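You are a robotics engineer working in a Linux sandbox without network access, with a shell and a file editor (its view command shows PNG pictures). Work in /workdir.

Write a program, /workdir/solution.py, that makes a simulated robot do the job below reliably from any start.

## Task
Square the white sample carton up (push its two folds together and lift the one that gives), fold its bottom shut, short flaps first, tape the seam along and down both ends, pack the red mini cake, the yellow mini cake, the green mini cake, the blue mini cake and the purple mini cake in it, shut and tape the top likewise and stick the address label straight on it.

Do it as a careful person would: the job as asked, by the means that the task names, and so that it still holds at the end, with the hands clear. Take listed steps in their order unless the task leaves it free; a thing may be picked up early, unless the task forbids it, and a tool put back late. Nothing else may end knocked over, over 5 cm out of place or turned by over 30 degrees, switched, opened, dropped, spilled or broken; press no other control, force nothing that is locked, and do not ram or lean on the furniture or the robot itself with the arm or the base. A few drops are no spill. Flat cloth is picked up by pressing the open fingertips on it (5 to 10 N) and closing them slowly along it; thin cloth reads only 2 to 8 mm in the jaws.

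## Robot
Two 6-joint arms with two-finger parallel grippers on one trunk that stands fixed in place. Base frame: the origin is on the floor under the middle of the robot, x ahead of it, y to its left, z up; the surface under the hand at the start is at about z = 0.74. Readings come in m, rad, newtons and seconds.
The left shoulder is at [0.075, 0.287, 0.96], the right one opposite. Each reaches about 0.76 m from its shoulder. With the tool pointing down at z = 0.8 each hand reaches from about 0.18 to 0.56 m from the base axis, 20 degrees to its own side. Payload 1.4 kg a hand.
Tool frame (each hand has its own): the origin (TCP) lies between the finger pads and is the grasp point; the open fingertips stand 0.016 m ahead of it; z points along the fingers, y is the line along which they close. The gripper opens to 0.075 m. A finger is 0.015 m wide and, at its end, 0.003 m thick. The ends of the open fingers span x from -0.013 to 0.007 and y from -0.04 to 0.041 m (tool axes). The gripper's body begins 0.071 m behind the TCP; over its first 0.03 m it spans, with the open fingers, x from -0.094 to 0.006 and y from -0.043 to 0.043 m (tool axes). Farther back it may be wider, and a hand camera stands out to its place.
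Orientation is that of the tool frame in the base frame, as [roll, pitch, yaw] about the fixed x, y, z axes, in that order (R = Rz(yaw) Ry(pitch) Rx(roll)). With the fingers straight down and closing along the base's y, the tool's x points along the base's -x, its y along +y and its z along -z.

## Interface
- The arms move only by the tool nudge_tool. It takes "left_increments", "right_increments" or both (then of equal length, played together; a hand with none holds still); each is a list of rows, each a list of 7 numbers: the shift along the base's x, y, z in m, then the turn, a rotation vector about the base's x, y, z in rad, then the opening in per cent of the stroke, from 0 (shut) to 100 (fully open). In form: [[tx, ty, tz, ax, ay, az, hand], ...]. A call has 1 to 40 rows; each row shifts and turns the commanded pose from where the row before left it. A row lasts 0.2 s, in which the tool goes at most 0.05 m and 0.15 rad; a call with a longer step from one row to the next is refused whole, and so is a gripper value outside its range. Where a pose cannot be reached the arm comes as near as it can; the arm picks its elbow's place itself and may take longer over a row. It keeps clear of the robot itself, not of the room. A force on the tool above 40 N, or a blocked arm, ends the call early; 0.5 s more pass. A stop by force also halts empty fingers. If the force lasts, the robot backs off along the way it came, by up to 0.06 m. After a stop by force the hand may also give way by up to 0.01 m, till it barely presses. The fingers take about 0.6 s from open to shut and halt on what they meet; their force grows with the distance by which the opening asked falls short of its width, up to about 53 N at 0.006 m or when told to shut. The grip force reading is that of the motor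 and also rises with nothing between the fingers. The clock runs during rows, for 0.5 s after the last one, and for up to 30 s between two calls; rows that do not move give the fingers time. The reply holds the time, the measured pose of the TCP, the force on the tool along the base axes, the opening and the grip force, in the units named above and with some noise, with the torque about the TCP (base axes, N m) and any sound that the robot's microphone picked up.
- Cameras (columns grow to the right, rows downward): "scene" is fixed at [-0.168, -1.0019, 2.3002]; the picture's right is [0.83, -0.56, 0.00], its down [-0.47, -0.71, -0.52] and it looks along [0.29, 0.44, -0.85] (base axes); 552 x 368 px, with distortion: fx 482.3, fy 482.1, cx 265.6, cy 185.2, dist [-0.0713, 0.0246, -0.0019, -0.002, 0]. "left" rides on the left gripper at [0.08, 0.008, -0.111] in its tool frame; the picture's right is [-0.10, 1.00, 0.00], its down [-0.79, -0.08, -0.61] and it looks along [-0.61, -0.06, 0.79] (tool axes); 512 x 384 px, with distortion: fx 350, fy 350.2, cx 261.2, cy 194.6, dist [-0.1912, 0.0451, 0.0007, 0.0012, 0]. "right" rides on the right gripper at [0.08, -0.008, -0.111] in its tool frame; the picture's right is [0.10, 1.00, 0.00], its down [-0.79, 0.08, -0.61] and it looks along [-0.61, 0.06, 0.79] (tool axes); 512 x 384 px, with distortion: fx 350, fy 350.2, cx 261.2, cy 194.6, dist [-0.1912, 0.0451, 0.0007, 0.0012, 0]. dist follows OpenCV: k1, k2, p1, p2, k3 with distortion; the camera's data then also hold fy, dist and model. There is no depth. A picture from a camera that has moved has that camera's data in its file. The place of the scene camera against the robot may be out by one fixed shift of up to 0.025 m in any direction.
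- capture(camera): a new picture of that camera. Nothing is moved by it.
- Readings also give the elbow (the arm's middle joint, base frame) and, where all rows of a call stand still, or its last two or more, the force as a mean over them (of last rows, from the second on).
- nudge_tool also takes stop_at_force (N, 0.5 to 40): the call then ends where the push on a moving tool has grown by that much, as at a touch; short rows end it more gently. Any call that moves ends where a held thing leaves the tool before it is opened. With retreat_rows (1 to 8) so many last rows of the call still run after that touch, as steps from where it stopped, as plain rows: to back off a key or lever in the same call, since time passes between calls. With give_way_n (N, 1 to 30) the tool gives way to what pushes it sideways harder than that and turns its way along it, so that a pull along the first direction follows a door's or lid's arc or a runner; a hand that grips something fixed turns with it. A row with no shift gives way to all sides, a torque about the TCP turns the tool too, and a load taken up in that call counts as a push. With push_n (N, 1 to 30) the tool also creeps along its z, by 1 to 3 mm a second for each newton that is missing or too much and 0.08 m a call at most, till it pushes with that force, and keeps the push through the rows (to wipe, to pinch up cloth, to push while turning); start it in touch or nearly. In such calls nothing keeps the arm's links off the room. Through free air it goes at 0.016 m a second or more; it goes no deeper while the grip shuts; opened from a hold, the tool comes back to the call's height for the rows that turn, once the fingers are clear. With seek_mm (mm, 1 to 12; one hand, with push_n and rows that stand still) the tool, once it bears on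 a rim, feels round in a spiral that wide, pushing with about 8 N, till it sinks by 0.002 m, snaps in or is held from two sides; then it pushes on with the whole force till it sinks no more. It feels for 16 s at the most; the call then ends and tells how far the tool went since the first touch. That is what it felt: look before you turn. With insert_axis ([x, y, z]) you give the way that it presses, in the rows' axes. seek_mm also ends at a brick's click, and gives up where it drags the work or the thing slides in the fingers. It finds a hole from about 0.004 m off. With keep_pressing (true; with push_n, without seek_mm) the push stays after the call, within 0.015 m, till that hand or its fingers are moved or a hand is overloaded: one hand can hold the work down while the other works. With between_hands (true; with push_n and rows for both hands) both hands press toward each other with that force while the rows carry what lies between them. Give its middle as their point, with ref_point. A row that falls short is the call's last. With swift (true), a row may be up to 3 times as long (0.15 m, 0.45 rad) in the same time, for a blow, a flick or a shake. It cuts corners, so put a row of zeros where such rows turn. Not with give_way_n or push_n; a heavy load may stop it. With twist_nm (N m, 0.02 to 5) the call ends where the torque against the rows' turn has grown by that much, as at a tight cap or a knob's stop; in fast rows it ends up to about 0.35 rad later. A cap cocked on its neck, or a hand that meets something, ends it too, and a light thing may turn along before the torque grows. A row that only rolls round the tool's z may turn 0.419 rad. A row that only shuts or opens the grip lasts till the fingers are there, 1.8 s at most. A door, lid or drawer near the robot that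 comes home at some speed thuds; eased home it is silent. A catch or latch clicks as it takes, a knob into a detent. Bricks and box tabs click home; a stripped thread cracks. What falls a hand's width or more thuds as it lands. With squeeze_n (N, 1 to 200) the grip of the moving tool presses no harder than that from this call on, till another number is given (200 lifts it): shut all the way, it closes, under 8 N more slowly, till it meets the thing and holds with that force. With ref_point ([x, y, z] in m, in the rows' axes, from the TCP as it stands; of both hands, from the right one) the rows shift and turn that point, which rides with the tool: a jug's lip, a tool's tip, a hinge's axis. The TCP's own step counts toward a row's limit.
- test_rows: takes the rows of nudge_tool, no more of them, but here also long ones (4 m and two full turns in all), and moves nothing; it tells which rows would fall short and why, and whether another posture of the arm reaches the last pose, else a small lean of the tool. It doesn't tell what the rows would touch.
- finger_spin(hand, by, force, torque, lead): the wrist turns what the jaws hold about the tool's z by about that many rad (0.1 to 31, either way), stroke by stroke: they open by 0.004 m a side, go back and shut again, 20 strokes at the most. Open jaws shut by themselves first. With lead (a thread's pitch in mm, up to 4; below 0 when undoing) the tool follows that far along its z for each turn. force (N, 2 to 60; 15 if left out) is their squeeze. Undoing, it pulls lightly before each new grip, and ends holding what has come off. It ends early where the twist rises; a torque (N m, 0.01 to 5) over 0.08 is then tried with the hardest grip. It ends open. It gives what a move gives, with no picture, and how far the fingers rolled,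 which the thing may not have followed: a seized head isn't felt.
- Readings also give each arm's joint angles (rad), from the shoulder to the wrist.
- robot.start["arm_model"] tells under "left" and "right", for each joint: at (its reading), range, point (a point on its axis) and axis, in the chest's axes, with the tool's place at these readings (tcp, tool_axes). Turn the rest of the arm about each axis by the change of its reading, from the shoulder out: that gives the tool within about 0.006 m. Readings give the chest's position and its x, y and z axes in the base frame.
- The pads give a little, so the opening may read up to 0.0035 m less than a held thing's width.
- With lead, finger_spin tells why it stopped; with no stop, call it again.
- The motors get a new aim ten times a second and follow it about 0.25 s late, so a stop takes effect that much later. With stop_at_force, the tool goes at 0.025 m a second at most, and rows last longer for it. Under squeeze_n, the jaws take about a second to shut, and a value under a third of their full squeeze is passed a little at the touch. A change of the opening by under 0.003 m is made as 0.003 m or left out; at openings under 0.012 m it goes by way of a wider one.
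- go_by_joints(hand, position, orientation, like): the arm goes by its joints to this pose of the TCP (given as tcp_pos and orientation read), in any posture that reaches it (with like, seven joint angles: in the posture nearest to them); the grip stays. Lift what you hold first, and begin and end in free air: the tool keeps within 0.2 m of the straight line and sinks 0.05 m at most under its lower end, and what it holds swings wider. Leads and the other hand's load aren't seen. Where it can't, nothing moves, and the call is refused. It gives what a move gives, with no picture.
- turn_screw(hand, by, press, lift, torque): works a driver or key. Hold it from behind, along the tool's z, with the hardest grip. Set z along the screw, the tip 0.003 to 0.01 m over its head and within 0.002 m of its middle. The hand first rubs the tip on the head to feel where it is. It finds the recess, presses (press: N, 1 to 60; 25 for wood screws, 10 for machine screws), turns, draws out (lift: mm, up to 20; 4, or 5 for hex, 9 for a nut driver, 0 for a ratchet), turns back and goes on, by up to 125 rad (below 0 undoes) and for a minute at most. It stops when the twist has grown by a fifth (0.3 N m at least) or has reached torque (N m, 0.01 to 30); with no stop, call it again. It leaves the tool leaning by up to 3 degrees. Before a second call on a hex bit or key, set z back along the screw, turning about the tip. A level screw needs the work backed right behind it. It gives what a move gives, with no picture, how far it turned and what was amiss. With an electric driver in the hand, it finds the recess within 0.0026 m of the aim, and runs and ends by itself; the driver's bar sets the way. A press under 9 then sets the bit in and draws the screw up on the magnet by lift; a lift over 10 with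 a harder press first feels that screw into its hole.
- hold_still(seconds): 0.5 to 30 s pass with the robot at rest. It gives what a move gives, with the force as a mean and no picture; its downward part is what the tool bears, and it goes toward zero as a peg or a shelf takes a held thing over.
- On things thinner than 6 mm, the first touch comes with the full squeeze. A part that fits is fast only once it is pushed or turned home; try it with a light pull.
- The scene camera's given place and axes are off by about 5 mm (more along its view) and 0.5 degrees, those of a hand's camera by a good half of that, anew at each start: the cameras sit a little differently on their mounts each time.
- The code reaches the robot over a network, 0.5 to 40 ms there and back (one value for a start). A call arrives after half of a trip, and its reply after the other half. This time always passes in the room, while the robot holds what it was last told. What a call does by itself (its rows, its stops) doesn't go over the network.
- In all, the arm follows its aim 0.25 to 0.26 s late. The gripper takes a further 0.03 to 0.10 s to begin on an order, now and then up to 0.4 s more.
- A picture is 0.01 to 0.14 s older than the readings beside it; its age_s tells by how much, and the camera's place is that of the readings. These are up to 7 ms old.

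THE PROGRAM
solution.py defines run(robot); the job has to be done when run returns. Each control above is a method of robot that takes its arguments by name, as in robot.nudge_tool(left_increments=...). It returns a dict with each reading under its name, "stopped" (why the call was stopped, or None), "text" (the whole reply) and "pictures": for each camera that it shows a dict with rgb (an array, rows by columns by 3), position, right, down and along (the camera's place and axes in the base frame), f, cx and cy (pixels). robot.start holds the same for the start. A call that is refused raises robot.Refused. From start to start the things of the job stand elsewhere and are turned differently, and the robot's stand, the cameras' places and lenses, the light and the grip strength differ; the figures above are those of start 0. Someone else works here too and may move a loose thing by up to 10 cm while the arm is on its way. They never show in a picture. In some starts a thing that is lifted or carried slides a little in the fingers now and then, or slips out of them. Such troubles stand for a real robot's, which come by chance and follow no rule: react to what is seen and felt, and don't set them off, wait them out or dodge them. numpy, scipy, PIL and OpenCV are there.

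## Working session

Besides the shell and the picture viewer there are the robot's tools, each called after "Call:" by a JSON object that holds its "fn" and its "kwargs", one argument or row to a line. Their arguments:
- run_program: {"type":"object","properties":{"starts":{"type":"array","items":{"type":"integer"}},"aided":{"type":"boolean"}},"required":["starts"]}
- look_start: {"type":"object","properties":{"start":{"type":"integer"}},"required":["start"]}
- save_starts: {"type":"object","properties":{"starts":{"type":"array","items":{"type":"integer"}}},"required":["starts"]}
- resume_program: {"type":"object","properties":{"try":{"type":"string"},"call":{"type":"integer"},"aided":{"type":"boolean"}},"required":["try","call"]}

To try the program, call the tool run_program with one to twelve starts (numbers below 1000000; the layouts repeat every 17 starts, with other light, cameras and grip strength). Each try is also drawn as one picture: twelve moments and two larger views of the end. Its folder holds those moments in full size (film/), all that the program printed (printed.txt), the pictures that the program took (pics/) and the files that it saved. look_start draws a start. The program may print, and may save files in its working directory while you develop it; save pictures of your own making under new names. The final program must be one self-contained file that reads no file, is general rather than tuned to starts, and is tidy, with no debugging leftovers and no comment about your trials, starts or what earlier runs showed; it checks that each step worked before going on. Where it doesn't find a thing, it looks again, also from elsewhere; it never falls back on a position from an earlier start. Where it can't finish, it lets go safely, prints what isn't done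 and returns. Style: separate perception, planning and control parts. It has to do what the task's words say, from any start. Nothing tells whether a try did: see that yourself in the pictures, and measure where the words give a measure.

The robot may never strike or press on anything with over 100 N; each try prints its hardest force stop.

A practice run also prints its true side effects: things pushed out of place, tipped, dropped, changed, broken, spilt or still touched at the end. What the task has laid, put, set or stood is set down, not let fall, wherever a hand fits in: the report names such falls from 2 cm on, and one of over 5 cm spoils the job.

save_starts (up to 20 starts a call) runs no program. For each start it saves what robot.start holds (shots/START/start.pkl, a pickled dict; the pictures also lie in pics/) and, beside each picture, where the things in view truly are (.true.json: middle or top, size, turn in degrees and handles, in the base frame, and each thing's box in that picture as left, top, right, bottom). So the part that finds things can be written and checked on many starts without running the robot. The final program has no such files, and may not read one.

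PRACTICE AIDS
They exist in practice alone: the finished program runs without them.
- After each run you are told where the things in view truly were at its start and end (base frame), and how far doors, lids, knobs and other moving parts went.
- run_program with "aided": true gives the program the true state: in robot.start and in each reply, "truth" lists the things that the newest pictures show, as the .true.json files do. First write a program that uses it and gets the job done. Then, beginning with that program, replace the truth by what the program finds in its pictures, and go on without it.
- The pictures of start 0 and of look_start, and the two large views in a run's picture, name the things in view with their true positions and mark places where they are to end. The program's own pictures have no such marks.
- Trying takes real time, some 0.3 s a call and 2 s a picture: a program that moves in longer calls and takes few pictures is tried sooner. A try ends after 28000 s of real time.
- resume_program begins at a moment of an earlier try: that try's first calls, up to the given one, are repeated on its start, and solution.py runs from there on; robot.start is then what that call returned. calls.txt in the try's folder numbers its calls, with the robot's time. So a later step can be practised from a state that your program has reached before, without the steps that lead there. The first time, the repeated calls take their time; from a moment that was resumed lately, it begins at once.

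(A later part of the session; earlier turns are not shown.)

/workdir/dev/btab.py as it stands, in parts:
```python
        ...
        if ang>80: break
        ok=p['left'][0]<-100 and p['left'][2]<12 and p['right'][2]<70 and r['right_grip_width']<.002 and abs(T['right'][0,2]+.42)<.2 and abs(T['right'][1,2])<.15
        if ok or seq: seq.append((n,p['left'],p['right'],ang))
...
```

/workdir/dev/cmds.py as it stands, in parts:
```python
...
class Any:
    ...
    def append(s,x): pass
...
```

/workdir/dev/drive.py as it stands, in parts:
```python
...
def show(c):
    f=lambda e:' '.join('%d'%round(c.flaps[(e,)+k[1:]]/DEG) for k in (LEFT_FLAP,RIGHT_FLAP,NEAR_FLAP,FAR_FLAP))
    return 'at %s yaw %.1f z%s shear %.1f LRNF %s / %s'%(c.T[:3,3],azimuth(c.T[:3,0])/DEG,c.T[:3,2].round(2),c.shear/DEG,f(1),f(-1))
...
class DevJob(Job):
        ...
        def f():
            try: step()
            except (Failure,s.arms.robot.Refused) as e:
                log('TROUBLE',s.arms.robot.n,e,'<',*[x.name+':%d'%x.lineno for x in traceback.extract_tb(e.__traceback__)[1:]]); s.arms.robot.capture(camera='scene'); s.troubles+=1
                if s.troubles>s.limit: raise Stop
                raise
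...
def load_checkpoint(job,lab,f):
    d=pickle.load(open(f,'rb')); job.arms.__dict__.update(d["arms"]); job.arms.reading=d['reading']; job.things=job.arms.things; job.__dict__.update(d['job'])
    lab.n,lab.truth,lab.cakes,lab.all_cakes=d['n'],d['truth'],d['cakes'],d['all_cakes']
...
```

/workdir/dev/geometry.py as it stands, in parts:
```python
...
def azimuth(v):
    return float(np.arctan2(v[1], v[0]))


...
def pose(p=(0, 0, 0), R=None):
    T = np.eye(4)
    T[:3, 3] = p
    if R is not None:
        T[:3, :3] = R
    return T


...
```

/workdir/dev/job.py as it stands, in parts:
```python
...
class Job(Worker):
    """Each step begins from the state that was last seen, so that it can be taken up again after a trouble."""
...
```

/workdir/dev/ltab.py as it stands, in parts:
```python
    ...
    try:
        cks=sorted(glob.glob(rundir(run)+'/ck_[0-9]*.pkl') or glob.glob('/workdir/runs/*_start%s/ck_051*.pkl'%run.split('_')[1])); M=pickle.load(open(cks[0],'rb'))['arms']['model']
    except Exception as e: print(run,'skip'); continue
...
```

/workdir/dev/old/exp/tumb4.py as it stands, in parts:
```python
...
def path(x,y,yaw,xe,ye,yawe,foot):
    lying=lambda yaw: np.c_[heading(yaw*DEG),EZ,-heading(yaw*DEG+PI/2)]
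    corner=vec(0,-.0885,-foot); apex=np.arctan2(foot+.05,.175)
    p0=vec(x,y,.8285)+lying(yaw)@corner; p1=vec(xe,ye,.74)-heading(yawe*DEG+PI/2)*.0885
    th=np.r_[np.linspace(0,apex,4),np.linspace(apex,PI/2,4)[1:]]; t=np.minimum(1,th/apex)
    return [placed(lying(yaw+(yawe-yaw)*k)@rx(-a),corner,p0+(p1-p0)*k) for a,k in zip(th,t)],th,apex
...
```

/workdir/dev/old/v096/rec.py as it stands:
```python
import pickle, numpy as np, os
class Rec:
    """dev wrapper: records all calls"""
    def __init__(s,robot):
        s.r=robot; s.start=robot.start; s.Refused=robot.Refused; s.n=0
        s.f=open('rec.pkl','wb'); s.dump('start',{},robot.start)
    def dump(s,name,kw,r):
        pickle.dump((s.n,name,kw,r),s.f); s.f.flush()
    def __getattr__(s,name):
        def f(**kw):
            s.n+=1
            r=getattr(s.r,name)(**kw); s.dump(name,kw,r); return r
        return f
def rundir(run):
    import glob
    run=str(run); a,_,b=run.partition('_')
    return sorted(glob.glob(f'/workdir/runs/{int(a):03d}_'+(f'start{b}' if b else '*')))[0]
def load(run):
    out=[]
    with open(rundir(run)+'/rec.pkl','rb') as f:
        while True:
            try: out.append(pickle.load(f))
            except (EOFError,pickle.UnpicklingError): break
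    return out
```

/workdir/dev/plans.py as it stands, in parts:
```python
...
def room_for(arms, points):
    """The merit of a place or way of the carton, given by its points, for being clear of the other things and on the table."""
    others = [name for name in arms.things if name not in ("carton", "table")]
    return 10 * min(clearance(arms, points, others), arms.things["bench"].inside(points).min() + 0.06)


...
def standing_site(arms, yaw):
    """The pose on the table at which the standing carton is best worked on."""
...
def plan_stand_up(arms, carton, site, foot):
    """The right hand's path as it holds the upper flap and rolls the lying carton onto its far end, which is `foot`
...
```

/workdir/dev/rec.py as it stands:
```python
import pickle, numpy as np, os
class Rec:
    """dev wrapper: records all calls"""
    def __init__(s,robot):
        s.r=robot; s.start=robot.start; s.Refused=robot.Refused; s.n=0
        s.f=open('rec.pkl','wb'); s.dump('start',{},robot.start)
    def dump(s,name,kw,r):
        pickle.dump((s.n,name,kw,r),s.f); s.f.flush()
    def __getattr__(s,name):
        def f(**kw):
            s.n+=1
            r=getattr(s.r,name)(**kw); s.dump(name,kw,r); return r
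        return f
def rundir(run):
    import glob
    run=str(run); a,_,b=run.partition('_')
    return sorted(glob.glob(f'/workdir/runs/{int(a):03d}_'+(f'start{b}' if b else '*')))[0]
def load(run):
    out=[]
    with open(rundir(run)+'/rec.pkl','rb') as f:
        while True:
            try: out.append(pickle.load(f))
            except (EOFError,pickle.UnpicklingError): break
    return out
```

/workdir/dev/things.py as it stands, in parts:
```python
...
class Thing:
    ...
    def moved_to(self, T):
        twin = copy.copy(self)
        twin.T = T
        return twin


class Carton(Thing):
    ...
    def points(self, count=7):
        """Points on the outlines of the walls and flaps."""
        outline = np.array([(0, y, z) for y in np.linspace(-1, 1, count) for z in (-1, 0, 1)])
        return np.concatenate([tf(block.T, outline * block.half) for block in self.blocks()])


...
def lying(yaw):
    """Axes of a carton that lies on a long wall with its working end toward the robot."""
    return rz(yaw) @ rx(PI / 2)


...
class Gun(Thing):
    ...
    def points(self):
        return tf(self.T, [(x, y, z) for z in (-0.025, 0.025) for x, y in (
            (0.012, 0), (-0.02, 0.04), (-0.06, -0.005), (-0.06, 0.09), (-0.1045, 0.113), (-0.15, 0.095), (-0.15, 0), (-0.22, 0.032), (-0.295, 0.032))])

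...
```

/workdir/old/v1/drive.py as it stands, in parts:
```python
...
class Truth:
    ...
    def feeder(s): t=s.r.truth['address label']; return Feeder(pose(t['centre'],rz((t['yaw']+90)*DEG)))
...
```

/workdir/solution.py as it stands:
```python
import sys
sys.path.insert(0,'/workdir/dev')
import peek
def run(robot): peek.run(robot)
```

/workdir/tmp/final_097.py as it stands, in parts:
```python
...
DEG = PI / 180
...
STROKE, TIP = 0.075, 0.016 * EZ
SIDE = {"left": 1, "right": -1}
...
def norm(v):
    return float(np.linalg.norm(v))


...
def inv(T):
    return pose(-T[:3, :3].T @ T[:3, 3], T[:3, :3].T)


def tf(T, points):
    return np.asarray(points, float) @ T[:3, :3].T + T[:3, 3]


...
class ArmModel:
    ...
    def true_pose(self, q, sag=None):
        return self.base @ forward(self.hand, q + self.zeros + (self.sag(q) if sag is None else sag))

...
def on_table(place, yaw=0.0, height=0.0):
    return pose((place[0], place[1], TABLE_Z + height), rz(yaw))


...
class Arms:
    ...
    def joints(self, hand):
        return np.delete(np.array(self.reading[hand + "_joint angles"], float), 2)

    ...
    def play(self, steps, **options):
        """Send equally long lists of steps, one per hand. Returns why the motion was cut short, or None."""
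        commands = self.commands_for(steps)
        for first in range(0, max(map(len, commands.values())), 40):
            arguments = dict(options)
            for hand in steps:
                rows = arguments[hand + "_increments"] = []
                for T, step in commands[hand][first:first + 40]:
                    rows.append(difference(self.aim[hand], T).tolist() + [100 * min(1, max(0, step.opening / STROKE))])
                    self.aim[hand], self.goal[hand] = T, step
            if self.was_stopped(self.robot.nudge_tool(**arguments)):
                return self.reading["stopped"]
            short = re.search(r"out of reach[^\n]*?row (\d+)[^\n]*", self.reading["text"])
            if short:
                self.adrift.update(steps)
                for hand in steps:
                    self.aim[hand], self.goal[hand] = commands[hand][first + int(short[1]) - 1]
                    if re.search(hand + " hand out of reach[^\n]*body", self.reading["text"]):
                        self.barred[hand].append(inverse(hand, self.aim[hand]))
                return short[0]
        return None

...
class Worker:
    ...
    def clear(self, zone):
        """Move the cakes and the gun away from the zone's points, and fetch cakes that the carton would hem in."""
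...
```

Call:
{"fn": "resume_program", "kwargs": {
  "try": "098_start391",
  "call": 98,
  "aided": true
}}

```text
start 391: the program ran to its end; ended at 130 s after 3 calls; force stops 0; side effects: so carton is still touched; so carton right is still touched; so carton back is still touched; so carton left is still touched; picture: runs/100_start391/film.png
truly, at the start (base frame, m): white sample carton middle [0.352, -0.234, 0.742], turned -110.0 degrees; mini cake middle [0.302, 0.277, 0.76], turned -38.0 degrees; white sample carton inside top [0.311, -0.218, 0.828], turned -110.0 degrees; mini cake middle [0.262, 0.041, 0.76], turned -45.0 degrees; mini cake middle [0.376, -0.052, 0.76], turned 84.0 degrees; mini cake middle [0.437, 0.163, 0.76], turned -39.0 degrees; mini cake middle [0.333, 0.132, 0.76], turned -127.0 degrees; address label middle [0.555, -0.042, 0.815], turned -113.0 degrees; white sample carton left wall middle [0.365, -0.201, 0.749], turned to 2.0 degrees (shut 90.0, open 0.0); white sample carton left bottom flap middle [0.28, -0.17, 0.749], turned to 0.0 degrees (shut 90.0, open 0.0); white sample carton front bottom flap middle [0.264, -0.201, 0.742], turned to 0.0 degrees (shut 90.0, open 0.0); white sample carton left top flap middle [0.449, -0.232, 0.749], turned to 0.0 degrees (shut 90.0, open 0.0); white sample carton front top flap middle [0.44, -0.267, 0.742], turned to 0.0 degrees (shut 90.0, open 0.0); white sample carton back wall middle [0.293, -0.393, 0.752], turned to 178.0 degrees (shut 90.0, open 0.0); white sample carton back bottom flap middle [0.205, -0.36, 0.752], turned to 0.0 degrees (shut 90.0, open 0.0); label feeder middle [0.579, -0.052, 0.777], turned -113.0 degrees
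truly, at the end (base frame, m): white sample carton middle [0.363, -0.153, 0.742], turned -78.0 degrees; mini cake middle [0.302, 0.277, 0.76], turned -38.0 degrees; mini cake middle [0.262, 0.041, 0.76], turned -45.0 degrees; mini cake middle [0.245, 0.123, 0.76], turned 114.0 degrees; mini cake middle [0.437, 0.163, 0.76], turned -39.0 degrees; mini cake middle [0.333, 0.132, 0.76], turned -127.0 degrees; address label middle [0.555, -0.042, 0.815], turned -113.0 degrees; white sample carton left wall middle [0.352, -0.106, 0.791], turned to 32.2 degrees (shut 90.0, open 0.0); white sample carton right wall middle [0.404, -0.342, 0.787], turned to 32.2 degrees (shut 90.0, open 0.0); white sample carton left top flap middle [0.44, -0.086, 0.791], turned to 0.0 degrees (shut 90.0, open 0.0); white sample carton left bottom flap middle [0.264, -0.125, 0.791], turned to 0.0 degrees (shut 90.0, open 0.0); white sample carton back wall middle [0.394, -0.294, 0.836], turned to 147.8 degrees (shut 90.0, open 0.0); white sample carton right bottom flap middle [0.317, -0.361, 0.787], turned to -0.0 degrees (shut 90.0, open 0.0); white sample carton back bottom flap middle [0.302, -0.314, 0.836], turned to 0.0 degrees (shut 90.0, open 0.0); white sample carton back top flap middle [0.485, -0.274, 0.836], turned to 0.0 degrees (shut 90.0, open 0.0); white sample carton front bottom flap middle [0.271, -0.174, 0.742], turned to 0.1 degrees (shut 90.0, open 0.0)
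truly, parts that move: white sample carton left wall turns from 90 (shut) to 0 (open) degrees: 2 at the start, 2 to 32.2 on the way, 32.2 at the end; white sample carton left bottom flap turns from 90 (shut) to 0 (open) degrees: 0 at the start, 0 to 0 on the way, 0 at the end; white sample carton front bottom flap turns from 90 (shut) to 0 (open) degrees: 0 at the start, 0 to 0.1 on the way, 0.1 at the end; white sample carton left top flap turns from 90 (shut) to 0 (open) degrees: 0 at the start, 0 to 0 on the way, 0 at the end; white sample carton front top flap turns from 90 (shut) to 0 (open) degrees: 0 at the start, 0 to 0 on the way, 0 at the end; white sample carton back wall turns from 90 (shut) to 0 (open) degrees: 178 at the start, 147.8 to 178 on the way, 147.8 at the end; white sample carton back bottom flap turns from 90 (shut) to 0 (open) degrees: 0 at the start, 0 to 0 on the way, 0 at the end; white sample carton right wall turns from 90 (shut) to 0 (open) degrees: 2 at the start, 2 to 32.2 on the way, 32.2 at the end
left [-119.259    1.714    1.148] z [ 0.542 -0.009 -0.841] F [-16.  -1.   3.]
right [259.45    9.152  92.087] z [-0.407  0.071 -0.911] F [16.  2.  5.]
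[0.363, -0.153, 0.742] -78.0 {'left wall': 32.2, 'right wall': 32.2, 'back wall': 147.8}
```

Call:
{"fn": "resume_program", "kwargs": {
  "try": "098_start391",
  "call": 139,
  "aided": true
}}

```text
start 391: the program ran to its end; ended at 220 s after 3 calls; force stops 0; side effects: so carton right is still touched; so carton left is still touched; picture: runs/101_start391/film.png
truly, at the start (base frame, m): white sample carton middle [0.352, -0.234, 0.742], turned -110.0 degrees; mini cake middle [0.302, 0.277, 0.76], turned -38.0 degrees; white sample carton inside top [0.311, -0.218, 0.828], turned -110.0 degrees; mini cake middle [0.262, 0.041, 0.76], turned -45.0 degrees; mini cake middle [0.376, -0.052, 0.76], turned 84.0 degrees; mini cake middle [0.437, 0.163, 0.76], turned -39.0 degrees; mini cake middle [0.333, 0.132, 0.76], turned -127.0 degrees; address label middle [0.555, -0.042, 0.815], turned -113.0 degrees; white sample carton left wall middle [0.365, -0.201, 0.749], turned to 2.0 degrees (shut 90.0, open 0.0); white sample carton left bottom flap middle [0.28, -0.17, 0.749], turned to 0.0 degrees (shut 90.0, open 0.0); white sample carton front bottom flap middle [0.264, -0.201, 0.742], turned to 0.0 degrees (shut 90.0, open 0.0); white sample carton left top flap middle [0.449, -0.232, 0.749], turned to 0.0 degrees (shut 90.0, open 0.0); white sample carton front top flap middle [0.44, -0.267, 0.742], turned to 0.0 degrees (shut 90.0, open 0.0); white sample carton back wall middle [0.293, -0.393, 0.752], turned to 178.0 degrees (shut 90.0, open 0.0); white sample carton back bottom flap middle [0.205, -0.36, 0.752], turned to 0.0 degrees (shut 90.0, open 0.0); label feeder middle [0.579, -0.052, 0.777], turned -113.0 degrees
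truly, at the end (base frame, m): white sample carton middle [0.374, -0.173, 0.746], turned -79.0 degrees; mini cake middle [0.302, 0.277, 0.76], turned -38.0 degrees; mini cake middle [0.262, 0.041, 0.76], turned -45.0 degrees; mini cake middle [0.245, 0.123, 0.76], turned 114.0 degrees; mini cake middle [0.333, 0.132, 0.76], turned -127.0 degrees; white sample carton right wall middle [0.406, -0.336, 0.815], turned to 60.4 degrees (shut 90.0, open 0.0); white sample carton left wall middle [0.359, -0.097, 0.825], turned to 60.4 degrees (shut 90.0, open 0.0); white sample carton right bottom flap middle [0.318, -0.353, 0.815], turned to -0.1 degrees (shut 90.0, open 0.0); white sample carton left bottom flap middle [0.271, -0.115, 0.825], turned to 0.1 degrees (shut 90.0, open 0.0); white sample carton left top flap middle [0.447, -0.08, 0.825], turned to 0.1 degrees (shut 90.0, open 0.0); white sample carton back wall middle [0.391, -0.26, 0.895], turned to 119.6 degrees (shut 90.0, open 0.0); white sample carton back bottom flap middle [0.299, -0.278, 0.894], turned to 0.1 degrees (shut 90.0, open 0.0); white sample carton back top flap middle [0.483, -0.242, 0.894], turned to 0.1 degrees (shut 90.0, open 0.0); white sample carton front bottom flap middle [0.282, -0.191, 0.746], turned to 0.4 degrees (shut 90.0, open 0.0); white sample carton front top flap middle [0.466, -0.155, 0.746], turned to 0.4 degrees (shut 90.0, open 0.0); red tape gun middle [0.399, -0.654, 0.769], turned 3.0 degrees
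truly, parts that move: white sample carton left wall turns from 90 (shut) to 0 (open) degrees: 2 at the start, 2 to 60.4 on the way, 60.4 at the end; white sample carton left bottom flap turns from 90 (shut) to 0 (open) degrees: 0 at the start, 0 to 0.1 on the way, 0.1 at the end; white sample carton front bottom flap turns from 90 (shut) to 0 (open) degrees: 0 at the start, 0 to 0.5 on the way, 0.4 at the end; white sample carton left top flap turns from 90 (shut) to 0 (open) degrees: 0 at the start, 0 to 0.1 on the way, 0.1 at the end; white sample carton front top flap turns from 90 (shut) to 0 (open) degrees: 0 at the start, 0 to 0.4 on the way, 0.4 at the end; white sample carton back wall turns from 90 (shut) to 0 (open) degrees: 178 at the start, 119.6 to 178 on the way, 119.6 at the end; white sample carton back bottom flap turns from 90 (shut) to 0 (open) degrees: 0 at the start, 0 to 0.1 on the way, 0.1 at the end; white sample carton right wall turns from 90 (shut) to 0 (open) degrees: 32.2 at the start, 2 to 60.4 on the way, 60.4 at the end
left [-129.771   -1.255    3.478] z [ 0.566  0.013 -0.824] F [-10.  -3.  -0.]
right [208.992   7.228  99.013] z [-0.513  0.051 -0.857] F [ 6. -0.  2.]
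[0.374, -0.172, 0.746] -79.0 {'right wall': 59.7, 'left wall': 59.7, 'back wall': 120.3}
```

```bash
cd /workdir/dev; cp ../tmp/final_097.py ../solution.py
cat > x8.py <<'E'
from drive import *
from rec import load
for d in sorted(glob.glob('/workdir/runs/0[89][0-9]_start*')):
    run=d.split('/')[-1].replace('start','')
    if int(run[:3])<82 or not os.path.exists(d+'/rec.pkl'): continue
    cks=sorted(glob.glob(d+'/ck_[0-9]*.pkl'))
    try: M=pickle.load(open(cks[0],'rb'))['arms']['model']
    except Exception as e: print(run,'skip',repr(e)[:60]); continue
    tr={}; seq=[]
    def flush():
        if len(seq)>5: print(run,' '.join('%.1f/%.0f(%.0f)'%s for s in seq[-6:]))
        seq.clear()
    for n,name,kw,r in load(run):
        tr.update({t['name'].replace('white sample ','').replace('carton ',''):t for t in r.get('truth',[])})
        if name!='nudge_tool' or 'carton' not in tr or not ('left wall' in tr or 'right wall' in tr): continue
        c=tr['carton']; F=inv(on_table(c['centre'],c['yaw']*DEG)); T={h:F@M[h].true_pose(np.delete(r[h+'_joint angles'],2)) for h in SIDE}; p={h:tf(T[h],TIP)*1000 for h in SIDE}
        ang=tr.get('left wall',tr.get('right wall'))['now']
        if ang>80: break
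        ok=p['left'][0]<-100 and p['left'][2]<12 and p['right'][2]<115 and r['right_grip_width']<.002 and abs(T['right'][0,2]+.42)<.2 and abs(T['right'][1,2])<.15
        if ok: seq.append((norm(p['right']-p['left']),p['right'][2],ang))
        else: flush()
    flush()
E
time ./py x8.py
```

```text
082_150 410.3/8(2) 404.2/11(3) 395.2/10(2) 395.8/12(3) 396.0/21(6) 383.2/103(36)
082_163 449.0/-1(2) 427.5/0(2) 427.4/4(2) 427.8/7(2) 407.4/11(2) 401.7/11(2)
082_163 409.3/8(2) 402.2/9(2) 391.8/10(3) 392.5/17(5) 391.2/36(12) 376.0/112(41)
083_201 409.6/8(2) 402.9/11(3) 394.9/9(2) 395.6/10(2) 395.8/20(5) 385.0/96(33)
083_209 406.9/7(2) 400.9/8(2) 392.3/11(3) 392.5/18(5) 391.6/34(11) 379.0/103(37)
083_222 408.0/8(2) 401.4/10(2) 392.6/12(3) 393.1/18(5) 391.9/34(10) 381.9/103(36)
083_238 408.7/8(2) 402.6/9(2) 394.6/10(2) 395.2/11(2) 395.0/23(7) 382.6/101(36)
085_255 456.7/-4(2) 425.7/-3(2) 425.3/1(2) 427.0/3(2) 407.4/7(2) 399.5/9(2)
085_255 431.5/-4(2) 429.9/-0(2) 430.6/3(2) 430.8/2(2) 430.6/3(2) 407.9/4(2)
085_255 447.6/6(2) 458.0/-3(2) 429.0/-2(2) 429.4/3(2) 429.1/6(2) 402.4/10(2)
085_255 429.2/-3(2) 425.7/1(2) 427.7/3(2) 408.6/5(2) 402.3/8(2) 396.2/5(2)
085_255 456.7/-4(2) 431.4/-3(2) 427.4/-1(2) 428.2/1(2) 428.5/3(2) 408.7/4(2)
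085_256 407.0/9(2) 400.9/9(2) 392.7/12(3) 393.0/14(4) 392.5/32(10) 378.2/105(38)
085_257 397.6/13(2) 400.3/81(2) 403.2/11(2) 409.8/10(2) 409.5/10(2) 423.6/5(2)
085_257 394.9/24(2) 398.7/88(2) 402.7/11(2) 409.6/9(2) 411.0/9(2) 424.4/5(2)
085_257 449.8/-1(2) 424.2/2(2) 423.9/5(2) 425.5/8(2) 409.4/11(2) 404.2/12(2)
085_257 407.6/9(2) 400.6/10(3) 391.7/15(4) 390.9/17(5) 390.3/35(11) 379.0/103(36)
085_260 405.4/8(2) 399.6/9(2) 390.9/13(3) 391.5/18(5) 389.7/37(11) 377.2/103(36)
085_267 409.7/5(2) 403.9/8(3) 397.2/6(2) 397.7/7(2) 397.6/14(5) 386.0/93(33)
085_271 407.3/8(2) 400.5/10(2) 392.8/9(2) 393.5/9(2) 395.5/15(4) 385.5/90(31)
086_255 411.5/8(2) 404.8/9(2) 396.8/9(2) 398.2/10(2) 398.0/23(7) 387.0/94(33)
086_257 411.1/7(2) 403.3/8(2) 395.9/11(3) 395.5/13(4) 395.0/33(10) 381.9/105(38)
086_267 410.0/4(2) 402.5/5(2) 395.0/8(3) 395.6/10(4) 395.3/21(7) 382.9/98(35)
086_271 409.4/6(2) 400.7/9(3) 392.3/7(2) 393.3/8(2) 393.2/20(6) 383.6/90(32)
086_272 411.9/5(2) 406.1/8(2) 399.2/9(2) 400.1/9(2) 400.6/19(6) 388.1/93(33)
086_274 410.7/7(2) 403.7/10(2) 396.7/13(3) 397.0/15(4) 396.3/25(8) 384.2/100(35)
086_282 411.2/7(2) 402.3/9(2) 392.7/12(4) 392.6/19(6) 391.1/36(12) 377.5/109(39)
086_286 413.0/7(2) 403.5/7(2) 395.6/8(2) 395.4/13(4) 395.5/31(10) 380.9/105(38)
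087_289 411.5/7(2) 405.6/8(2) 398.7/8(2) 399.6/9(2) 399.6/19(6) 388.6/94(33)
087_292 408.5/7(2) 398.9/8(2) 388.7/11(3) 389.3/16(5) 387.5/33(11) 377.0/104(38)
087_293 408.4/5(2) 400.1/6(2) 391.1/8(3) 391.9/10(4) 391.0/25(9) 376.4/104(38)
087_295 409.7/7(2) 400.7/8(2) 391.8/10(2) 392.4/15(4) 391.2/31(10) 379.1/102(36)
087_296 411.5/8(2) 401.4/9(2) 392.4/12(3) 392.8/14(4) 392.5/26(8) 380.8/101(36)
087_297 408.9/6(2) 400.2/7(2) 392.1/10(3) 392.3/11(4) 393.1/22(7) 379.7/102(37)
087_298 410.0/6(2) 398.9/7(2) 390.3/9(3) 390.2/12(4) 389.2/32(10) 376.9/104(38)
087_300 411.6/6(2) 403.7/9(2) 394.3/13(4) 394.2/16(5) 394.3/31(10) 382.5/102(36)
087_302 410.4/7(2) 401.7/12(4) 392.5/11(3) 392.7/16(5) 392.6/26(8) 380.2/98(35)
087_304 410.1/7(2) 401.3/8(2) 391.8/11(3) 392.4/16(5) 391.8/32(10) 379.8/103(37)
088_305 412.4/6(2) 403.0/7(2) 394.7/7(2) 395.4/7(2) 395.4/15(5) 387.5/88(31)
088_306 412.1/4(2) 405.8/6(2) 399.1/5(2) 399.6/6(2) 399.9/18(6) 388.6/92(32)
088_307 413.0/7(2) 403.3/8(2) 394.9/10(2) 395.3/14(4) 394.4/31(10) 382.1/103(37)
088_308 411.0/7(2) 400.7/9(2) 391.4/13(4) 391.6/16(5) 390.1/33(10) 377.0/105(38)
088_309 409.1/6(2) 399.0/7(2) 389.5/8(2) 389.0/13(4) 388.8/30(10) 377.6/102(36)
088_310 410.3/5(2) 400.9/8(2) 391.9/9(4) 392.8/10(4) 392.1/22(8) 379.4/101(37)
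088_311 408.1/6(2) 400.6/7(2) 391.7/9(2) 391.8/14(4) 390.5/31(10) 378.3/103(37)
088_312 410.3/8(2) 400.2/9(2) 391.7/10(2) 392.1/15(4) 391.3/32(10) 378.9/103(36)
088_316 409.3/7(2) 400.6/8(2) 392.1/9(3) 390.9/15(4) 389.4/36(12) 377.4/106(38)
088_318 412.0/7(2) 404.2/7(2) 396.8/12(3) 396.9/13(4) 397.1/25(8) 385.8/97(34)
088_320 413.2/8(2) 404.8/10(2) 395.4/14(4) 395.5/16(4) 394.9/33(10) 383.1/104(36)
088_323 411.9/5(2) 403.9/6(2) 396.0/8(3) 396.2/13(4) 395.6/26(9) 383.3/101(36)
089_324 410.4/6(2) 402.7/7(2) 393.9/9(3) 393.8/14(4) 392.9/31(10) 381.2/102(36)
089_325 411.0/8(2) 400.1/10(3) 391.0/11(3) 391.2/17(5) 389.6/34(11) 378.4/105(37)
089_326 408.1/7(2) 399.5/8(2) 390.0/10(2) 389.8/17(5) 389.3/35(11) 376.5/104(37)
089_327 409.1/4(2) 400.8/5(2) 391.2/8(4) 391.5/10(4) 390.9/24(9) 375.5/108(40)
089_328 408.0/8(2) 398.9/11(3) 390.9/13(3) 391.1/16(4) 390.2/33(10) 376.8/103(37)
089_330 412.1/7(2) 401.6/9(2) 392.6/10(3) 392.3/12(3) 392.8/26(8) 382.3/99(35)
089_331 409.0/7(2) 400.2/8(2) 392.7/8(2) 393.4/10(3) 393.5/21(6) 383.2/96(34)
089_332 408.1/8(2) 397.5/8(2) 388.7/12(3) 388.4/14(4) 387.8/33(10) 377.5/102(36)
089_334 410.2/8(2) 400.8/10(2) 392.0/13(3) 392.7/17(5) 391.6/30(9) 378.6/105(37)
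089_335 411.9/6(2) 404.0/7(2) 396.2/10(3) 395.9/12(3) 395.2/30(10) 383.8/100(36)
089_336 410.4/8(2) 402.2/13(4) 393.3/11(3) 393.5/11(3) 394.1/18(5) 385.1/90(32)
089_337 411.4/7(2) 402.5/8(2) 393.6/13(4) 393.7/16(5) 393.5/27(8) 380.9/103(37)
090_338 409.2/7(2) 401.0/8(2) 391.3/9(2) 391.4/15(4) 390.7/31(10) 379.9/103(37)
090_339 409.6/4(2) 399.7/5(2) 393.0/5(2) 393.3/6(2) 392.8/19(7) 383.1/91(33)
090_340 410.6/6(2) 403.3/7(2) 396.2/7(2) 397.0/12(4) 396.8/25(8) 382.8/103(37)
090_341 411.6/6(2) 402.5/7(2) 393.4/10(3) 394.5/17(5) 393.5/32(11) 381.6/101(37)
090_342 410.7/8(2) 401.2/11(3) 392.2/12(3) 391.7/16(4) 391.1/35(11) 381.3/102(36)
090_345 409.1/7(2) 400.8/8(2) 392.6/10(3) 393.2/13(4) 391.6/31(10) 380.3/102(36)
090_346 409.3/8(2) 401.2/8(2) 392.9/10(3) 392.6/15(4) 392.0/31(10) 381.0/100(35)
090_347 410.1/7(2) 400.4/8(2) 391.4/12(3) 391.2/13(4) 390.9/30(9) 379.7/101(36)
090_350 411.7/8(2) 401.7/8(2) 393.7/10(3) 393.2/15(5) 391.4/35(12) 379.4/105(38)
090_351 411.3/7(2) 401.9/8(2) 391.8/11(3) 393.1/13(4) 392.5/28(9) 380.1/104(37)
090_352 410.7/6(2) 403.6/8(2) 396.0/10(3) 396.7/11(3) 396.5/26(8) 383.8/97(35)
090_353 410.4/6(2) 402.2/9(3) 393.3/10(3) 392.8/12(4) 392.3/31(10) 377.9/108(39)
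091_341 skip IndexError('list index out of range')
092_341 skip IndexError('list index out of range')
093_341 411.6/6(2) 402.5/7(2) 393.4/10(3) 394.5/17(5) 393.5/32(11) 381.6/101(37)
094_341 411.6/6(2) 402.5/7(2) 393.4/10(3) 394.5/17(5) 393.5/32(11) 381.6/101(37)
095_341 411.6/6(2) 402.5/7(2) 393.4/10(3) 394.5/17(5) 393.5/32(11) 381.6/101(37)
096_354 410.9/7(2) 402.6/8(2) 394.0/9(2) 393.7/13(4) 393.2/28(9) 381.0/103(37)
096_355 410.1/7(2) 399.5/7(2) 391.3/9(2) 391.9/14(4) 390.5/32(10) 378.6/103(37)
096_356 410.7/4(2) 400.3/9(4) 392.3/11(4) 392.6/15(5) 392.4/24(8) 380.1/100(37)
096_357 411.9/6(2) 405.3/8(2) 398.3/8(2) 398.5/8(2) 399.3/19(5) 388.1/90(32)
096_358 410.1/8(2) 401.9/9(2) 392.8/13(3) 393.0/14(4) 392.5/31(10) 382.9/99(35)
096_360 408.8/7(2) 399.1/9(3) 389.2/10(3) 390.1/12(3) 389.2/32(10) 376.0/104(38)
096_361 409.6/4(2) 401.3/6(2) 391.5/5(2) 392.5/8(3) 392.1/20(7) 378.5/101(37)
096_363 409.2/7(2) 401.0/8(2) 392.2/10(2) 392.3/13(4) 391.1/30(9) 379.4/105(38)
096_365 408.3/6(2) 399.8/8(2) 392.0/7(2) 393.0/8(2) 392.6/21(7) 382.6/95(34)
096_366 407.8/5(2) 396.4/7(2) 386.8/11(4) 387.3/13(4) 386.5/29(10) 375.1/103(37)
096_367 411.9/7(2) 401.9/8(2) 393.0/11(3) 393.5/15(5) 393.1/30(10) 378.7/107(39)
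096_370 410.5/8(2) 401.3/10(3) 392.0/10(3) 392.8/13(4) 392.5/25(8) 381.4/97(35)
099_391 412.9/6(2) 405.5/8(2) 399.9/7(2) 400.1/8(2) 399.7/21(6) 388.7/92(32)
real	0m22.166s
user	0m6.698s
sys	0m2.780s
```

```bash
cd /workdir/runs; for f in 0[89]*/log.txt; do awk -v f=${f%/*} '/lean_over/{on=1; last=$0} /DONE.*upend/{on=0} /lay_down/{on=2; last=$0} /SEE.*stand_up/{on=0} on&&/SEE.* drag /{ if(last){print f, substr(last,1,200); last=""}; print f, on, substr($0,1,200)}' $f; done | sed 's/z\[[^]]*\]//; s/LRNF.*off/off/; s/ fl .*//'; echo; grep -h "lean_over" 0[89]*/log.txt | grep SEE | sed 's/.*shear/shear/; s/LRNF.*ERR/ERR/; s/ fl .*//' | awk '{printf "%s/%s  ", $2,$NF}'; ls 0[89]*/log.txt | wc -l
```

```text
087_start289 SEE 120 lean_over at [ 0.356 -0.147  0.828] yaw -79.2  shear -1.3 off 1 -0 0.4 like 0.98 ERR 1 2 0.1 z-0 sh-0.3
087_start289 1 SEE 128 drag at [ 0.368 -0.173  0.826] yaw -86.2  shear 13.3 off -12 37 13.8 like 0.97 ERR -0 0 0.1 z3 sh-7.0
088_start306 SEE 106 lean_over at [ 0.361 -0.149  0.828] yaw -79.2  shear -1.3 off 1 3 1.1 like 0.99 ERR 1 2 0.3 z-0 sh-0.4
088_start306 1 SEE 114 drag at [ 0.372 -0.181  0.825] yaw -84.3  shear 16.0 off -8 29 15.7 like 0.97 ERR 1 -4 1.0 z2 sh-4.4
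088_start306 1 SEE 122 drag at [ 0.373 -0.181  0.82 ] yaw -84.0  shear 25.3 off -7 49 16.0 like 0.98 ERR 2 2 0.2 z-1 sh0.3
096_start357 SEE 121 lean_over at [ 0.363 -0.156  0.828] yaw -80.0  shear -1.3 off 6 -7 -0.4 like 0.99 ERR 2 1 0.3 z-0 sh-0.3
096_start357 1 SEE 129 drag at [ 0.368 -0.189  0.826] yaw -85.5  shear 13.3 off -12 21 14.5 like 0.98 ERR -1 -6 -0.3 z3 sh-6.9
096_start357 1 SEE 137 drag at [ 0.372 -0.187  0.821] yaw -84.0  shear 24.0 off 12 43 16.0 like 0.98 ERR 3 2 0.5 z-0 sh-0.2
096_start357 1 SEE 149 drag at [ 0.373 -0.192  0.817] yaw -83.6  shear 29.3 off -7 58 16.4 like 1.00 ERR 3 3 0.3 z-1 sh0.5
099_start391 SEE 108 lean_over at [ 0.365 -0.165  0.828] yaw -81.5  shear -4.0 off 5 -13 -0.8 like 1.00 ERR 2 -3 0.6 z-0 sh-3.5
099_start391 1 SEE 116 drag at [ 0.387 -0.231  0.826] yaw -79.4  shear -13.3 off 7 -21 20.6 like 0.97 ERR 7 -42 1.7 z3 sh-34.0
099_start391 1 SEE 124 drag at [ 0.407 -0.254  0.82 ] yaw -77.8  shear -25.3 off 7 -24 12.2 like 0.97 ERR 17 -66 0.4 z-1 sh-49.8
099_start391 1 SEE 132 drag at [ 0.404 -0.258  0.818] yaw -77.8  shear -28.0 off 4 -8 12.2 like 0.97 ERR 16 -73 1.0 z-2 sh-54.6

-1.3/sh-0.2  -1.3/sh-0.4  -1.3/sh-0.2  -1.3/sh-0.3  -1.3/sh-0.2  -4.0/sh-2.8  -1.3/sh-0.2  -1.3/sh-0.2  -1.3/sh-0.3  -1.3/sh-0.2  -1.3/sh-0.2  -1.3/sh-0.4  -1.3/sh-0.4  -1.3/sh-0.5  -1.3/sh-0.4  -1.3/sh-0.4  0.0/sh1.0  -1.3/sh-0.4  -1.3/sh-0.2  -1.3/sh-0.3  -5.3/sh-1.6  -1.3/sh-0.5  -1.3/sh-0.4  -1.3/sh-0.5  0.0/sh1.0  -1.3/sh-0.4  -1.3/sh-0.3  -1.3/sh-0.3  -1.3/sh-0.2  -2.7/sh-1.8  -1.3/sh-0.3  -1.3/sh-0.4  -4.0/sh-0.5  -1.3/sh-0.2  -1.3/sh-0.4  -1.3/sh-0.5  -1.3/sh-0.3  -1.3/sh-0.5  0.0/sh0.9  -1.3/sh-0.5  -1.3/sh-0.6  -1.3/sh-0.1  -1.3/sh-0.5  -1.3/sh-0.2  -1.3/sh-0.3  0.0/sh0.9  -1.3/sh-0.3  -1.3/sh-0.4  -1.3/sh-0.3  -1.3/sh-0.4  -1.3/sh-0.4  -1.3/sh-0.3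  -1.3/sh-0.2  -2.7/sh-1.3  -1.3/sh-0.2  -2.7/sh-1.7  -1.3/sh-0.3  -1.3/sh-0.2  32.0/sh-25.4  33.3/sh-54.7  88.0/sh0.1  -68.0/sh-143.1  -1.3/sh-0.3  -1.3/sh-0.4  -1.3/sh-0.5  -1.3/sh-0.3  -1.3/sh-0.3  -1.3/sh-0.3  -1.3/sh-0.4  -1.3/sh-0.3  -1.3/sh-0.1  10.7/sh-0.9  -4.0/sh-0.5  -1.3/sh0.1  -2.7/sh-1.7  -1.3/sh-0.5  -1.3/sh-0.3  -4.0/sh-0.4  -1.3/sh-0.1  0.0/sh1.0  -1.3/sh-0.2  -1.3/sh-0.4  0.0/sh1.0  0.0/sh1.0  -1.3/sh-0.3  -1.3/sh-0.2  -4.0/sh-3.5  85
```

```bash
cd /workdir/dev; cat dbg.py ed.py; cat > x9.py <<'E'
from drive import *
def ck(f):
    f=sorted(glob.glob('/workdir/runs/'+f))[-1]
    class S: start=pickle.load(open(f,'rb'))['reading']
    class L: pass
    job=Job(S); load_checkpoint(job,L,f); return job
if __name__=='__main__':
  for f in sys.argv[1:]:
    job=ck(f); a=job.arms; c=job.carton; stand=standing_site(a,STANDING_YAW); yaw=azimuth(c.T[:3,0]); foot=HEIGHT/2+FLAP
    print(f,show(c),'stand',stand[:2,3],'feeder',a.things['feeder'].middle)
    for turn in (-20,-10,0,10):
        row=[]
        for s in (0,.015,.03,.045,.06):
            site=c.moved_to(pose(c.at(0,0,-s),lying(yaw+turn*DEG)))
            row.append('%6.3f/%6.3f'%(room_for(a,site.points(19)),plan_stand_up(a,site,stand,foot)[2]))
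        print('%4d'%turn,*row)
E
time ./py x9.py '099_start391/ck_108*' '087_start289/ck_120*' '088_start306/ck_106*' '096_start357/ck_121*'; for r in 087_start289 088_start306 096_start357 090_start340 088_start323 086_start255 086_start272; do echo $r; awk '/make_room/{on=1} on{print} /DONE.*upend/{exit}' ../runs/$r/log.txt | grep -v "THING\|LIFT" | sed 's/z\[[^]]*\]//; s/LRNF.*off/off/; s/ fl .*//' | cut -c1-150; done
```

```text
from dry import *
def ck(pattern):
    f=sorted(glob.glob('/workdir/runs/'+pattern))[-1]
    d=Dry(pickle.load(open(f,'rb'))['reading']); job=Job(d); load_checkpoint(job,d,f); d.T=dict(job.arms.aim); return job
def att(T):
    z=T[:3,2]; a=azimuth(z); p=np.arcsin(-z[2]); R=(rz(a)@ry(p-PI/2)@FINGERS_DOWN).T@T[:3,:3]
    return tuple(round(x/DEG) for x in (a,p,azimuth(R[:,0])))
def why(arms,hand,T,opening=None,carton=None,skip=(),ends=2):
    m=arms.model[hand]; q=m.rough_joints(T); M=np.minimum(q-JOINT_LOW,JOINT_HIGH-q); M[2]=min(M[2],.6*(q[2]-ELBOW_STRAIGHT-.2))
    S=arms.shape(hand,opening)[ends:]; C,R=arm_balls(m,q,S); w=[]
    for name,t in arms.things.items():
        bl=(carton or t).blocks(skip) if name=='carton' else t.blocks()
        D=np.array([b.distance(C[0])-R for b in bl]); k,j=np.unravel_index(D.argmin(),D.shape); w.append((D.min(),'%s%d/b%d'%(name,k,j+ends)))
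    w.append((Room(m,S,[Block(np.eye(4),(5,6),(5,6),(5,6))]).clearance(q)[0],'self'))
    return '%s %s J%d %.2f '%(tf(T,TIP),att(T),M.argmin()+1,M.min())+' '.join('%s %.0f'%(n,1000*d) for d,n in sorted(w)[:2])
"""dev helper: replace whole functions/methods by name"""
import re
def put(path,new,name=None,after=None):
    s=open(path).read(); new=new.strip('\n')+'\n'
    ind=re.match(r' *',new)[0]; own=re.search(r'(?:def|class) (\w+)',new)[1]
    def span(n):
        m=re.search(r'^%s(?:def|class) %s\b'%(ind,n),s,re.M); assert m,n
        e=re.compile(r'\n\n+(?= {0,%d}\S)|\n*\Z'%len(ind)).search(s,m.end()); return m.start(),e.start()+1
    if after: a=b=span(after)[1]; new=('\n' if ind else '\n\n')+new
    else: a,b=span(name or own)
    open(path,'w').write(s[:a]+new+s[b:])
def cut(path,name):
    s=open(path).read(); m=re.search(r'^( *)(?:def|class) %s\b'%name,s,re.M)
    e=re.compile(r'\n\n+(?= {0,%d}\S)|\n*\Z'%len(m[1])).search(s,m.end()); open(path,'w').write(s[:m.start()]+s[e.end():])
def sub(path,a,b,n=1):
    s=open(path).read(); assert s.count(a)>=1 and (n==0 or s.count(a)==n),(s.count(a),a); open(path,'w').write(s.replace(a,b))
099_start391/ck_108* at [ 0.365 -0.165  0.828] yaw -81.5 z[-0.99 -0.15  0.  ] shear -4.0 LRNF 0 -2 0 0 / 0 0 0 0 stand [ 0.43 -0.22] feeder [ 0.574 -0.046  0.795]
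 -20 -0.128/ 0.016 -0.200/ 0.104 -0.271/ 0.169 -0.348/ 0.169 -0.348/ 0.191
 -10 -0.015/ 0.047 -0.018/ 0.097 -0.138/ 0.169 -0.264/ 0.191 -0.348/ 0.191
   0  0.111/-0.040 -0.007/ 0.096 -0.018/ 0.125 -0.018/ 0.169 -0.112/ 0.169
  10  0.198/-0.083  0.068/ 0.048 -0.018/ 0.113 -0.018/ 0.131 -0.018/ 0.155
087_start289/ck_120* at [ 0.356 -0.147  0.828] yaw -79.2 z[-0.98 -0.19  0.  ] shear -1.3 LRNF 0 0 2 0 / 0 0 0 0 stand [ 0.43 -0.22] feeder [ 0.572 -0.046  0.795]
 -20 -0.018/-0.001 -0.072/ 0.042 -0.195/ 0.093 -0.317/ 0.169 -0.347/ 0.169
 -10  0.076/ 0.026 -0.018/ 0.134 -0.018/ 0.081 -0.044/ 0.169 -0.166/ 0.191
   0  0.169/-0.055  0.022/ 0.080 -0.018/ 0.149 -0.018/ 0.169 -0.018/ 0.169
  10  0.214/-0.082  0.075/ 0.037 -0.013/ 0.114 -0.018/ 0.132 -0.018/ 0.155
088_start306/ck_106* at [ 0.361 -0.149  0.828] yaw -79.2 z[-0.98 -0.19  0.  ] shear -1.3 LRNF 0 0 0 0 / 0 0 0 0 stand [ 0.43 -0.22] feeder [ 0.574 -0.047  0.795]
 -20 -0.018/ 0.024 -0.101/ 0.069 -0.224/ 0.122 -0.347/ 0.169 -0.347/ 0.191
 -10  0.050/ 0.061 -0.018/ 0.134 -0.018/ 0.122 -0.078/ 0.169 -0.202/ 0.191
   0  0.143/-0.025  0.007/ 0.117 -0.018/ 0.120 -0.018/ 0.169 -0.018/ 0.169
  10  0.190/-0.057  0.059/ 0.075 -0.018/ 0.114 -0.018/ 0.134 -0.018/ 0.159
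096_start357/ck_121* at [ 0.363 -0.156  0.828] yaw -80.0 z[-0.98 -0.17  0.  ] shear -1.3 LRNF 0 0 4 -2 / 0 0 0 0 stand [ 0.43 -0.22] feeder [ 0.575 -0.047  0.795]
 -20 -0.031/ 0.021 -0.156/ 0.047 -0.282/ 0.162 -0.347/ 0.169 -0.347/ 0.191
 -10  0.039/ 0.052 -0.018/ 0.129 -0.018/ 0.156 -0.138/ 0.191 -0.263/ 0.191
   0  0.144/-0.023  0.008/ 0.113 -0.018/ 0.136 -0.018/ 0.169 -0.018/ 0.169
  10  0.205/-0.053  0.055/ 0.077 -0.018/ 0.109 -0.018/ 0.128 -0.018/ 0.154
087_start289
SEE 100 make_room at [ 0.371 -0.232  0.745] yaw -79.6  shear 88.0 off -2 0 -0.4 like 1.00 ERR 1 4 0.3 z-3 sh0.0
SEE 120 lean_over at [ 0.356 -0.147  0.828] yaw -79.2  shear -1.3 off 1 -0 0.4 like 0.98 ERR 1 2 0.1 z-0 sh-0.3
SEE 128 drag at [ 0.368 -0.173  0.826] yaw -86.2  shear 13.3 off -12 37 13.8 like 0.97 ERR -0 0 0.1 z3 sh-7.0
TROUBLE 134 the right hand has missed the flap < upend:174 stand_up:150 confirm:21
RECOVER 135
SEE 152 recover at [ 0.408 -0.228  0.821] yaw -66.0  shear 24.0 off 39 -55 20.2 like 0.99 ERR 2 4 0.4 z-0 sh-0.0
SEE 167 lean_over at [ 0.406 -0.211  0.828] yaw -66.0  shear -5.3 off 13 -16 0.0 like 0.98 ERR 3 3 0.7 z-0 sh-1.6
TROUBLE 173 the right hand has missed the flap < upend:174 stand_up:150 confirm:21
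RECOVER 174
SEE 189 recover at [ 0.413 -0.22   0.828] yaw -62.2  shear -1.3 off 7 -8 3.8 like 0.98 ERR 1 3 0.4 z-0 sh-0.5
SEE 200 stand_up at [ 0.401 -0.235  0.877] yaw -70.0  shear -2.7 off -29 -15 0.0 like 0.95 ERR 4 -1 1.1 z0 sh-2.5
DONE 200 upend t=333 real=715 cpu=82
088_start306
SEE 85 make_room at [ 0.375 -0.237  0.747] yaw -80.4  shear 86.7 off 0 -0 -0.8 like 0.99 ERR 4 2 0.2 z-0 sh-1.3
SEE 106 lean_over at [ 0.361 -0.149  0.828] yaw -79.2  shear -1.3 off 1 3 1.1 like 0.99 ERR 1 2 0.3 z-0 sh-0.4
SEE 114 drag at [ 0.372 -0.181  0.825] yaw -84.3  shear 16.0 off -8 29 15.7 like 0.97 ERR 1 -4 1.0 z2 sh-4.4
SEE 122 drag at [ 0.373 -0.181  0.82 ] yaw -84.0  shear 25.3 off -7 49 16.0 like 0.98 ERR 2 2 0.2 z-1 sh0.3
SEE 135 lean_over at [ 0.37  -0.144  0.828] yaw -84.3  shear -4.0 off 1 0 -0.4 like 0.98 ERR 2 1 0.6 z-0 sh-0.5
SEE 146 stand_up at [ 0.395 -0.206  0.877] yaw -69.6  shear 12.0 off -35 14 0.4 like 0.89 ERR 1 -1 -0.2 z0 sh-0.6
DONE 146 upend t=265 real=600 cpu=72
096_start357
SEE 100 make_room at [ 0.373 -0.234  0.747] yaw -79.6  shear 86.7 off -1 -1 -0.4 like 0.99 ERR 2 2 0.1 z-1 sh-1.3
SEE 121 lean_over at [ 0.363 -0.156  0.828] yaw -80.0  shear -1.3 off 6 -7 -0.4 like 0.99 ERR 2 1 0.3 z-0 sh-0.3
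SEE 129 drag at [ 0.368 -0.189  0.826] yaw -85.5  shear 13.3 off -12 21 14.5 like 0.98 ERR -1 -6 -0.3 z3 sh-6.9
SEE 137 drag at [ 0.372 -0.187  0.821] yaw -84.0  shear 24.0 off 12 43 16.0 like 0.98 ERR 3 2 0.5 z-0 sh-0.2
SEE 149 drag at [ 0.373 -0.192  0.817] yaw -83.6  shear 29.3 off -7 58 16.4 like 1.00 ERR 3 3 0.3 z-1 sh0.5
SEE 165 lean_over at [ 0.368 -0.149  0.828] yaw -85.5  shear -4.0 off -0 1 -1.9 like 0.97 ERR 3 1 0.1 z-0 sh-0.4
SEE 176 stand_up at [ 0.391 -0.209  0.877] yaw -69.6  shear 12.0 off -39 11 0.4 like 0.96 ERR 1 0 -0.2 z0 sh-0.2
DONE 176 upend t=333 real=733 cpu=96
090_start340
SEE 78 make_room at [ 0.367 -0.245  0.745] yaw -84.6  shear 88.0 off -1 0 -0.0 like 1.00 ERR 3 2 0.3 z-3 sh0.0
SEE 98 lean_over at [ 0.358 -0.16   0.828] yaw -84.6  shear -1.3 off -1 -1 -0.0 like 0.99 ERR 2 2 0.5 z-0 sh-0.2
SEE 109 stand_up at [ 0.391 -0.209  0.877] yaw -70.4  shear 13.3 off -39 11 -0.4 like 0.95 ERR 1 -0 -0.3 z0 sh-1.0
DONE 109 upend t=184 real=467 cpu=54
088_start323
SEE 76 make_room at [ 0.363 -0.247  0.745] yaw -85.0  shear 88.0 off -1 -1 -0.4 like 1.00 ERR 4 2 0.2 z-3 sh0.0
SEE 96 lean_over at [ 0.355 -0.156  0.828] yaw -85.0  shear -1.3 off -0 5 -0.0 like 0.98 ERR 2 2 0.4 z-0 sh-0.5
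SEE 107 stand_up at [ 0.391 -0.211  0.877] yaw -70.4  shear 13.3 off -39 9 -0.4 like 0.94 ERR 3 2 -0.4 z0 sh-0.1
DONE 107 upend t=176 real=446 cpu=54
086_start255
SEE 76 make_room at [ 0.368 -0.247  0.745] yaw -82.3  shear 88.0 off -2 -2 0.0 like 1.00 ERR 2 1 0.6 z-2 sh0.0
SEE 97 lean_over at [ 0.357 -0.158  0.828] yaw -81.9  shear -1.3 off 1 3 0.4 like 0.99 ERR 1 2 0.3 z-0 sh-0.4
SEE 108 stand_up at [ 0.418 -0.196  0.877] yaw -74.6  shear 16.0 off -12 24 -4.6 like 0.95 ERR 1 3 0.2 z0 sh-0.5
DONE 108 upend t=181 real=431 cpu=57
086_start272
SEE 101 make_room at [ 0.369 -0.234  0.745] yaw -79.6  shear 88.0 off -3 1 -0.4 like 1.00 ERR 3 4 0.3 z-3 sh0.0
SEE 121 lean_over at [ 0.358 -0.148  0.828] yaw -79.2  shear -1.3 off 5 1 0.4 like 0.99 ERR 3 1 0.1 z-0 sh-0.4
SEE 132 stand_up at [ 0.416 -0.204  0.877] yaw -72.3  shear 13.3 off -14 16 -2.3 like 0.93 ERR 2 3 -0.2 z0 sh-1.1
DONE 132 upend t=223 real=480 cpu=64
real	0m13.496s
user	0m13.534s
sys	0m0.123s
```

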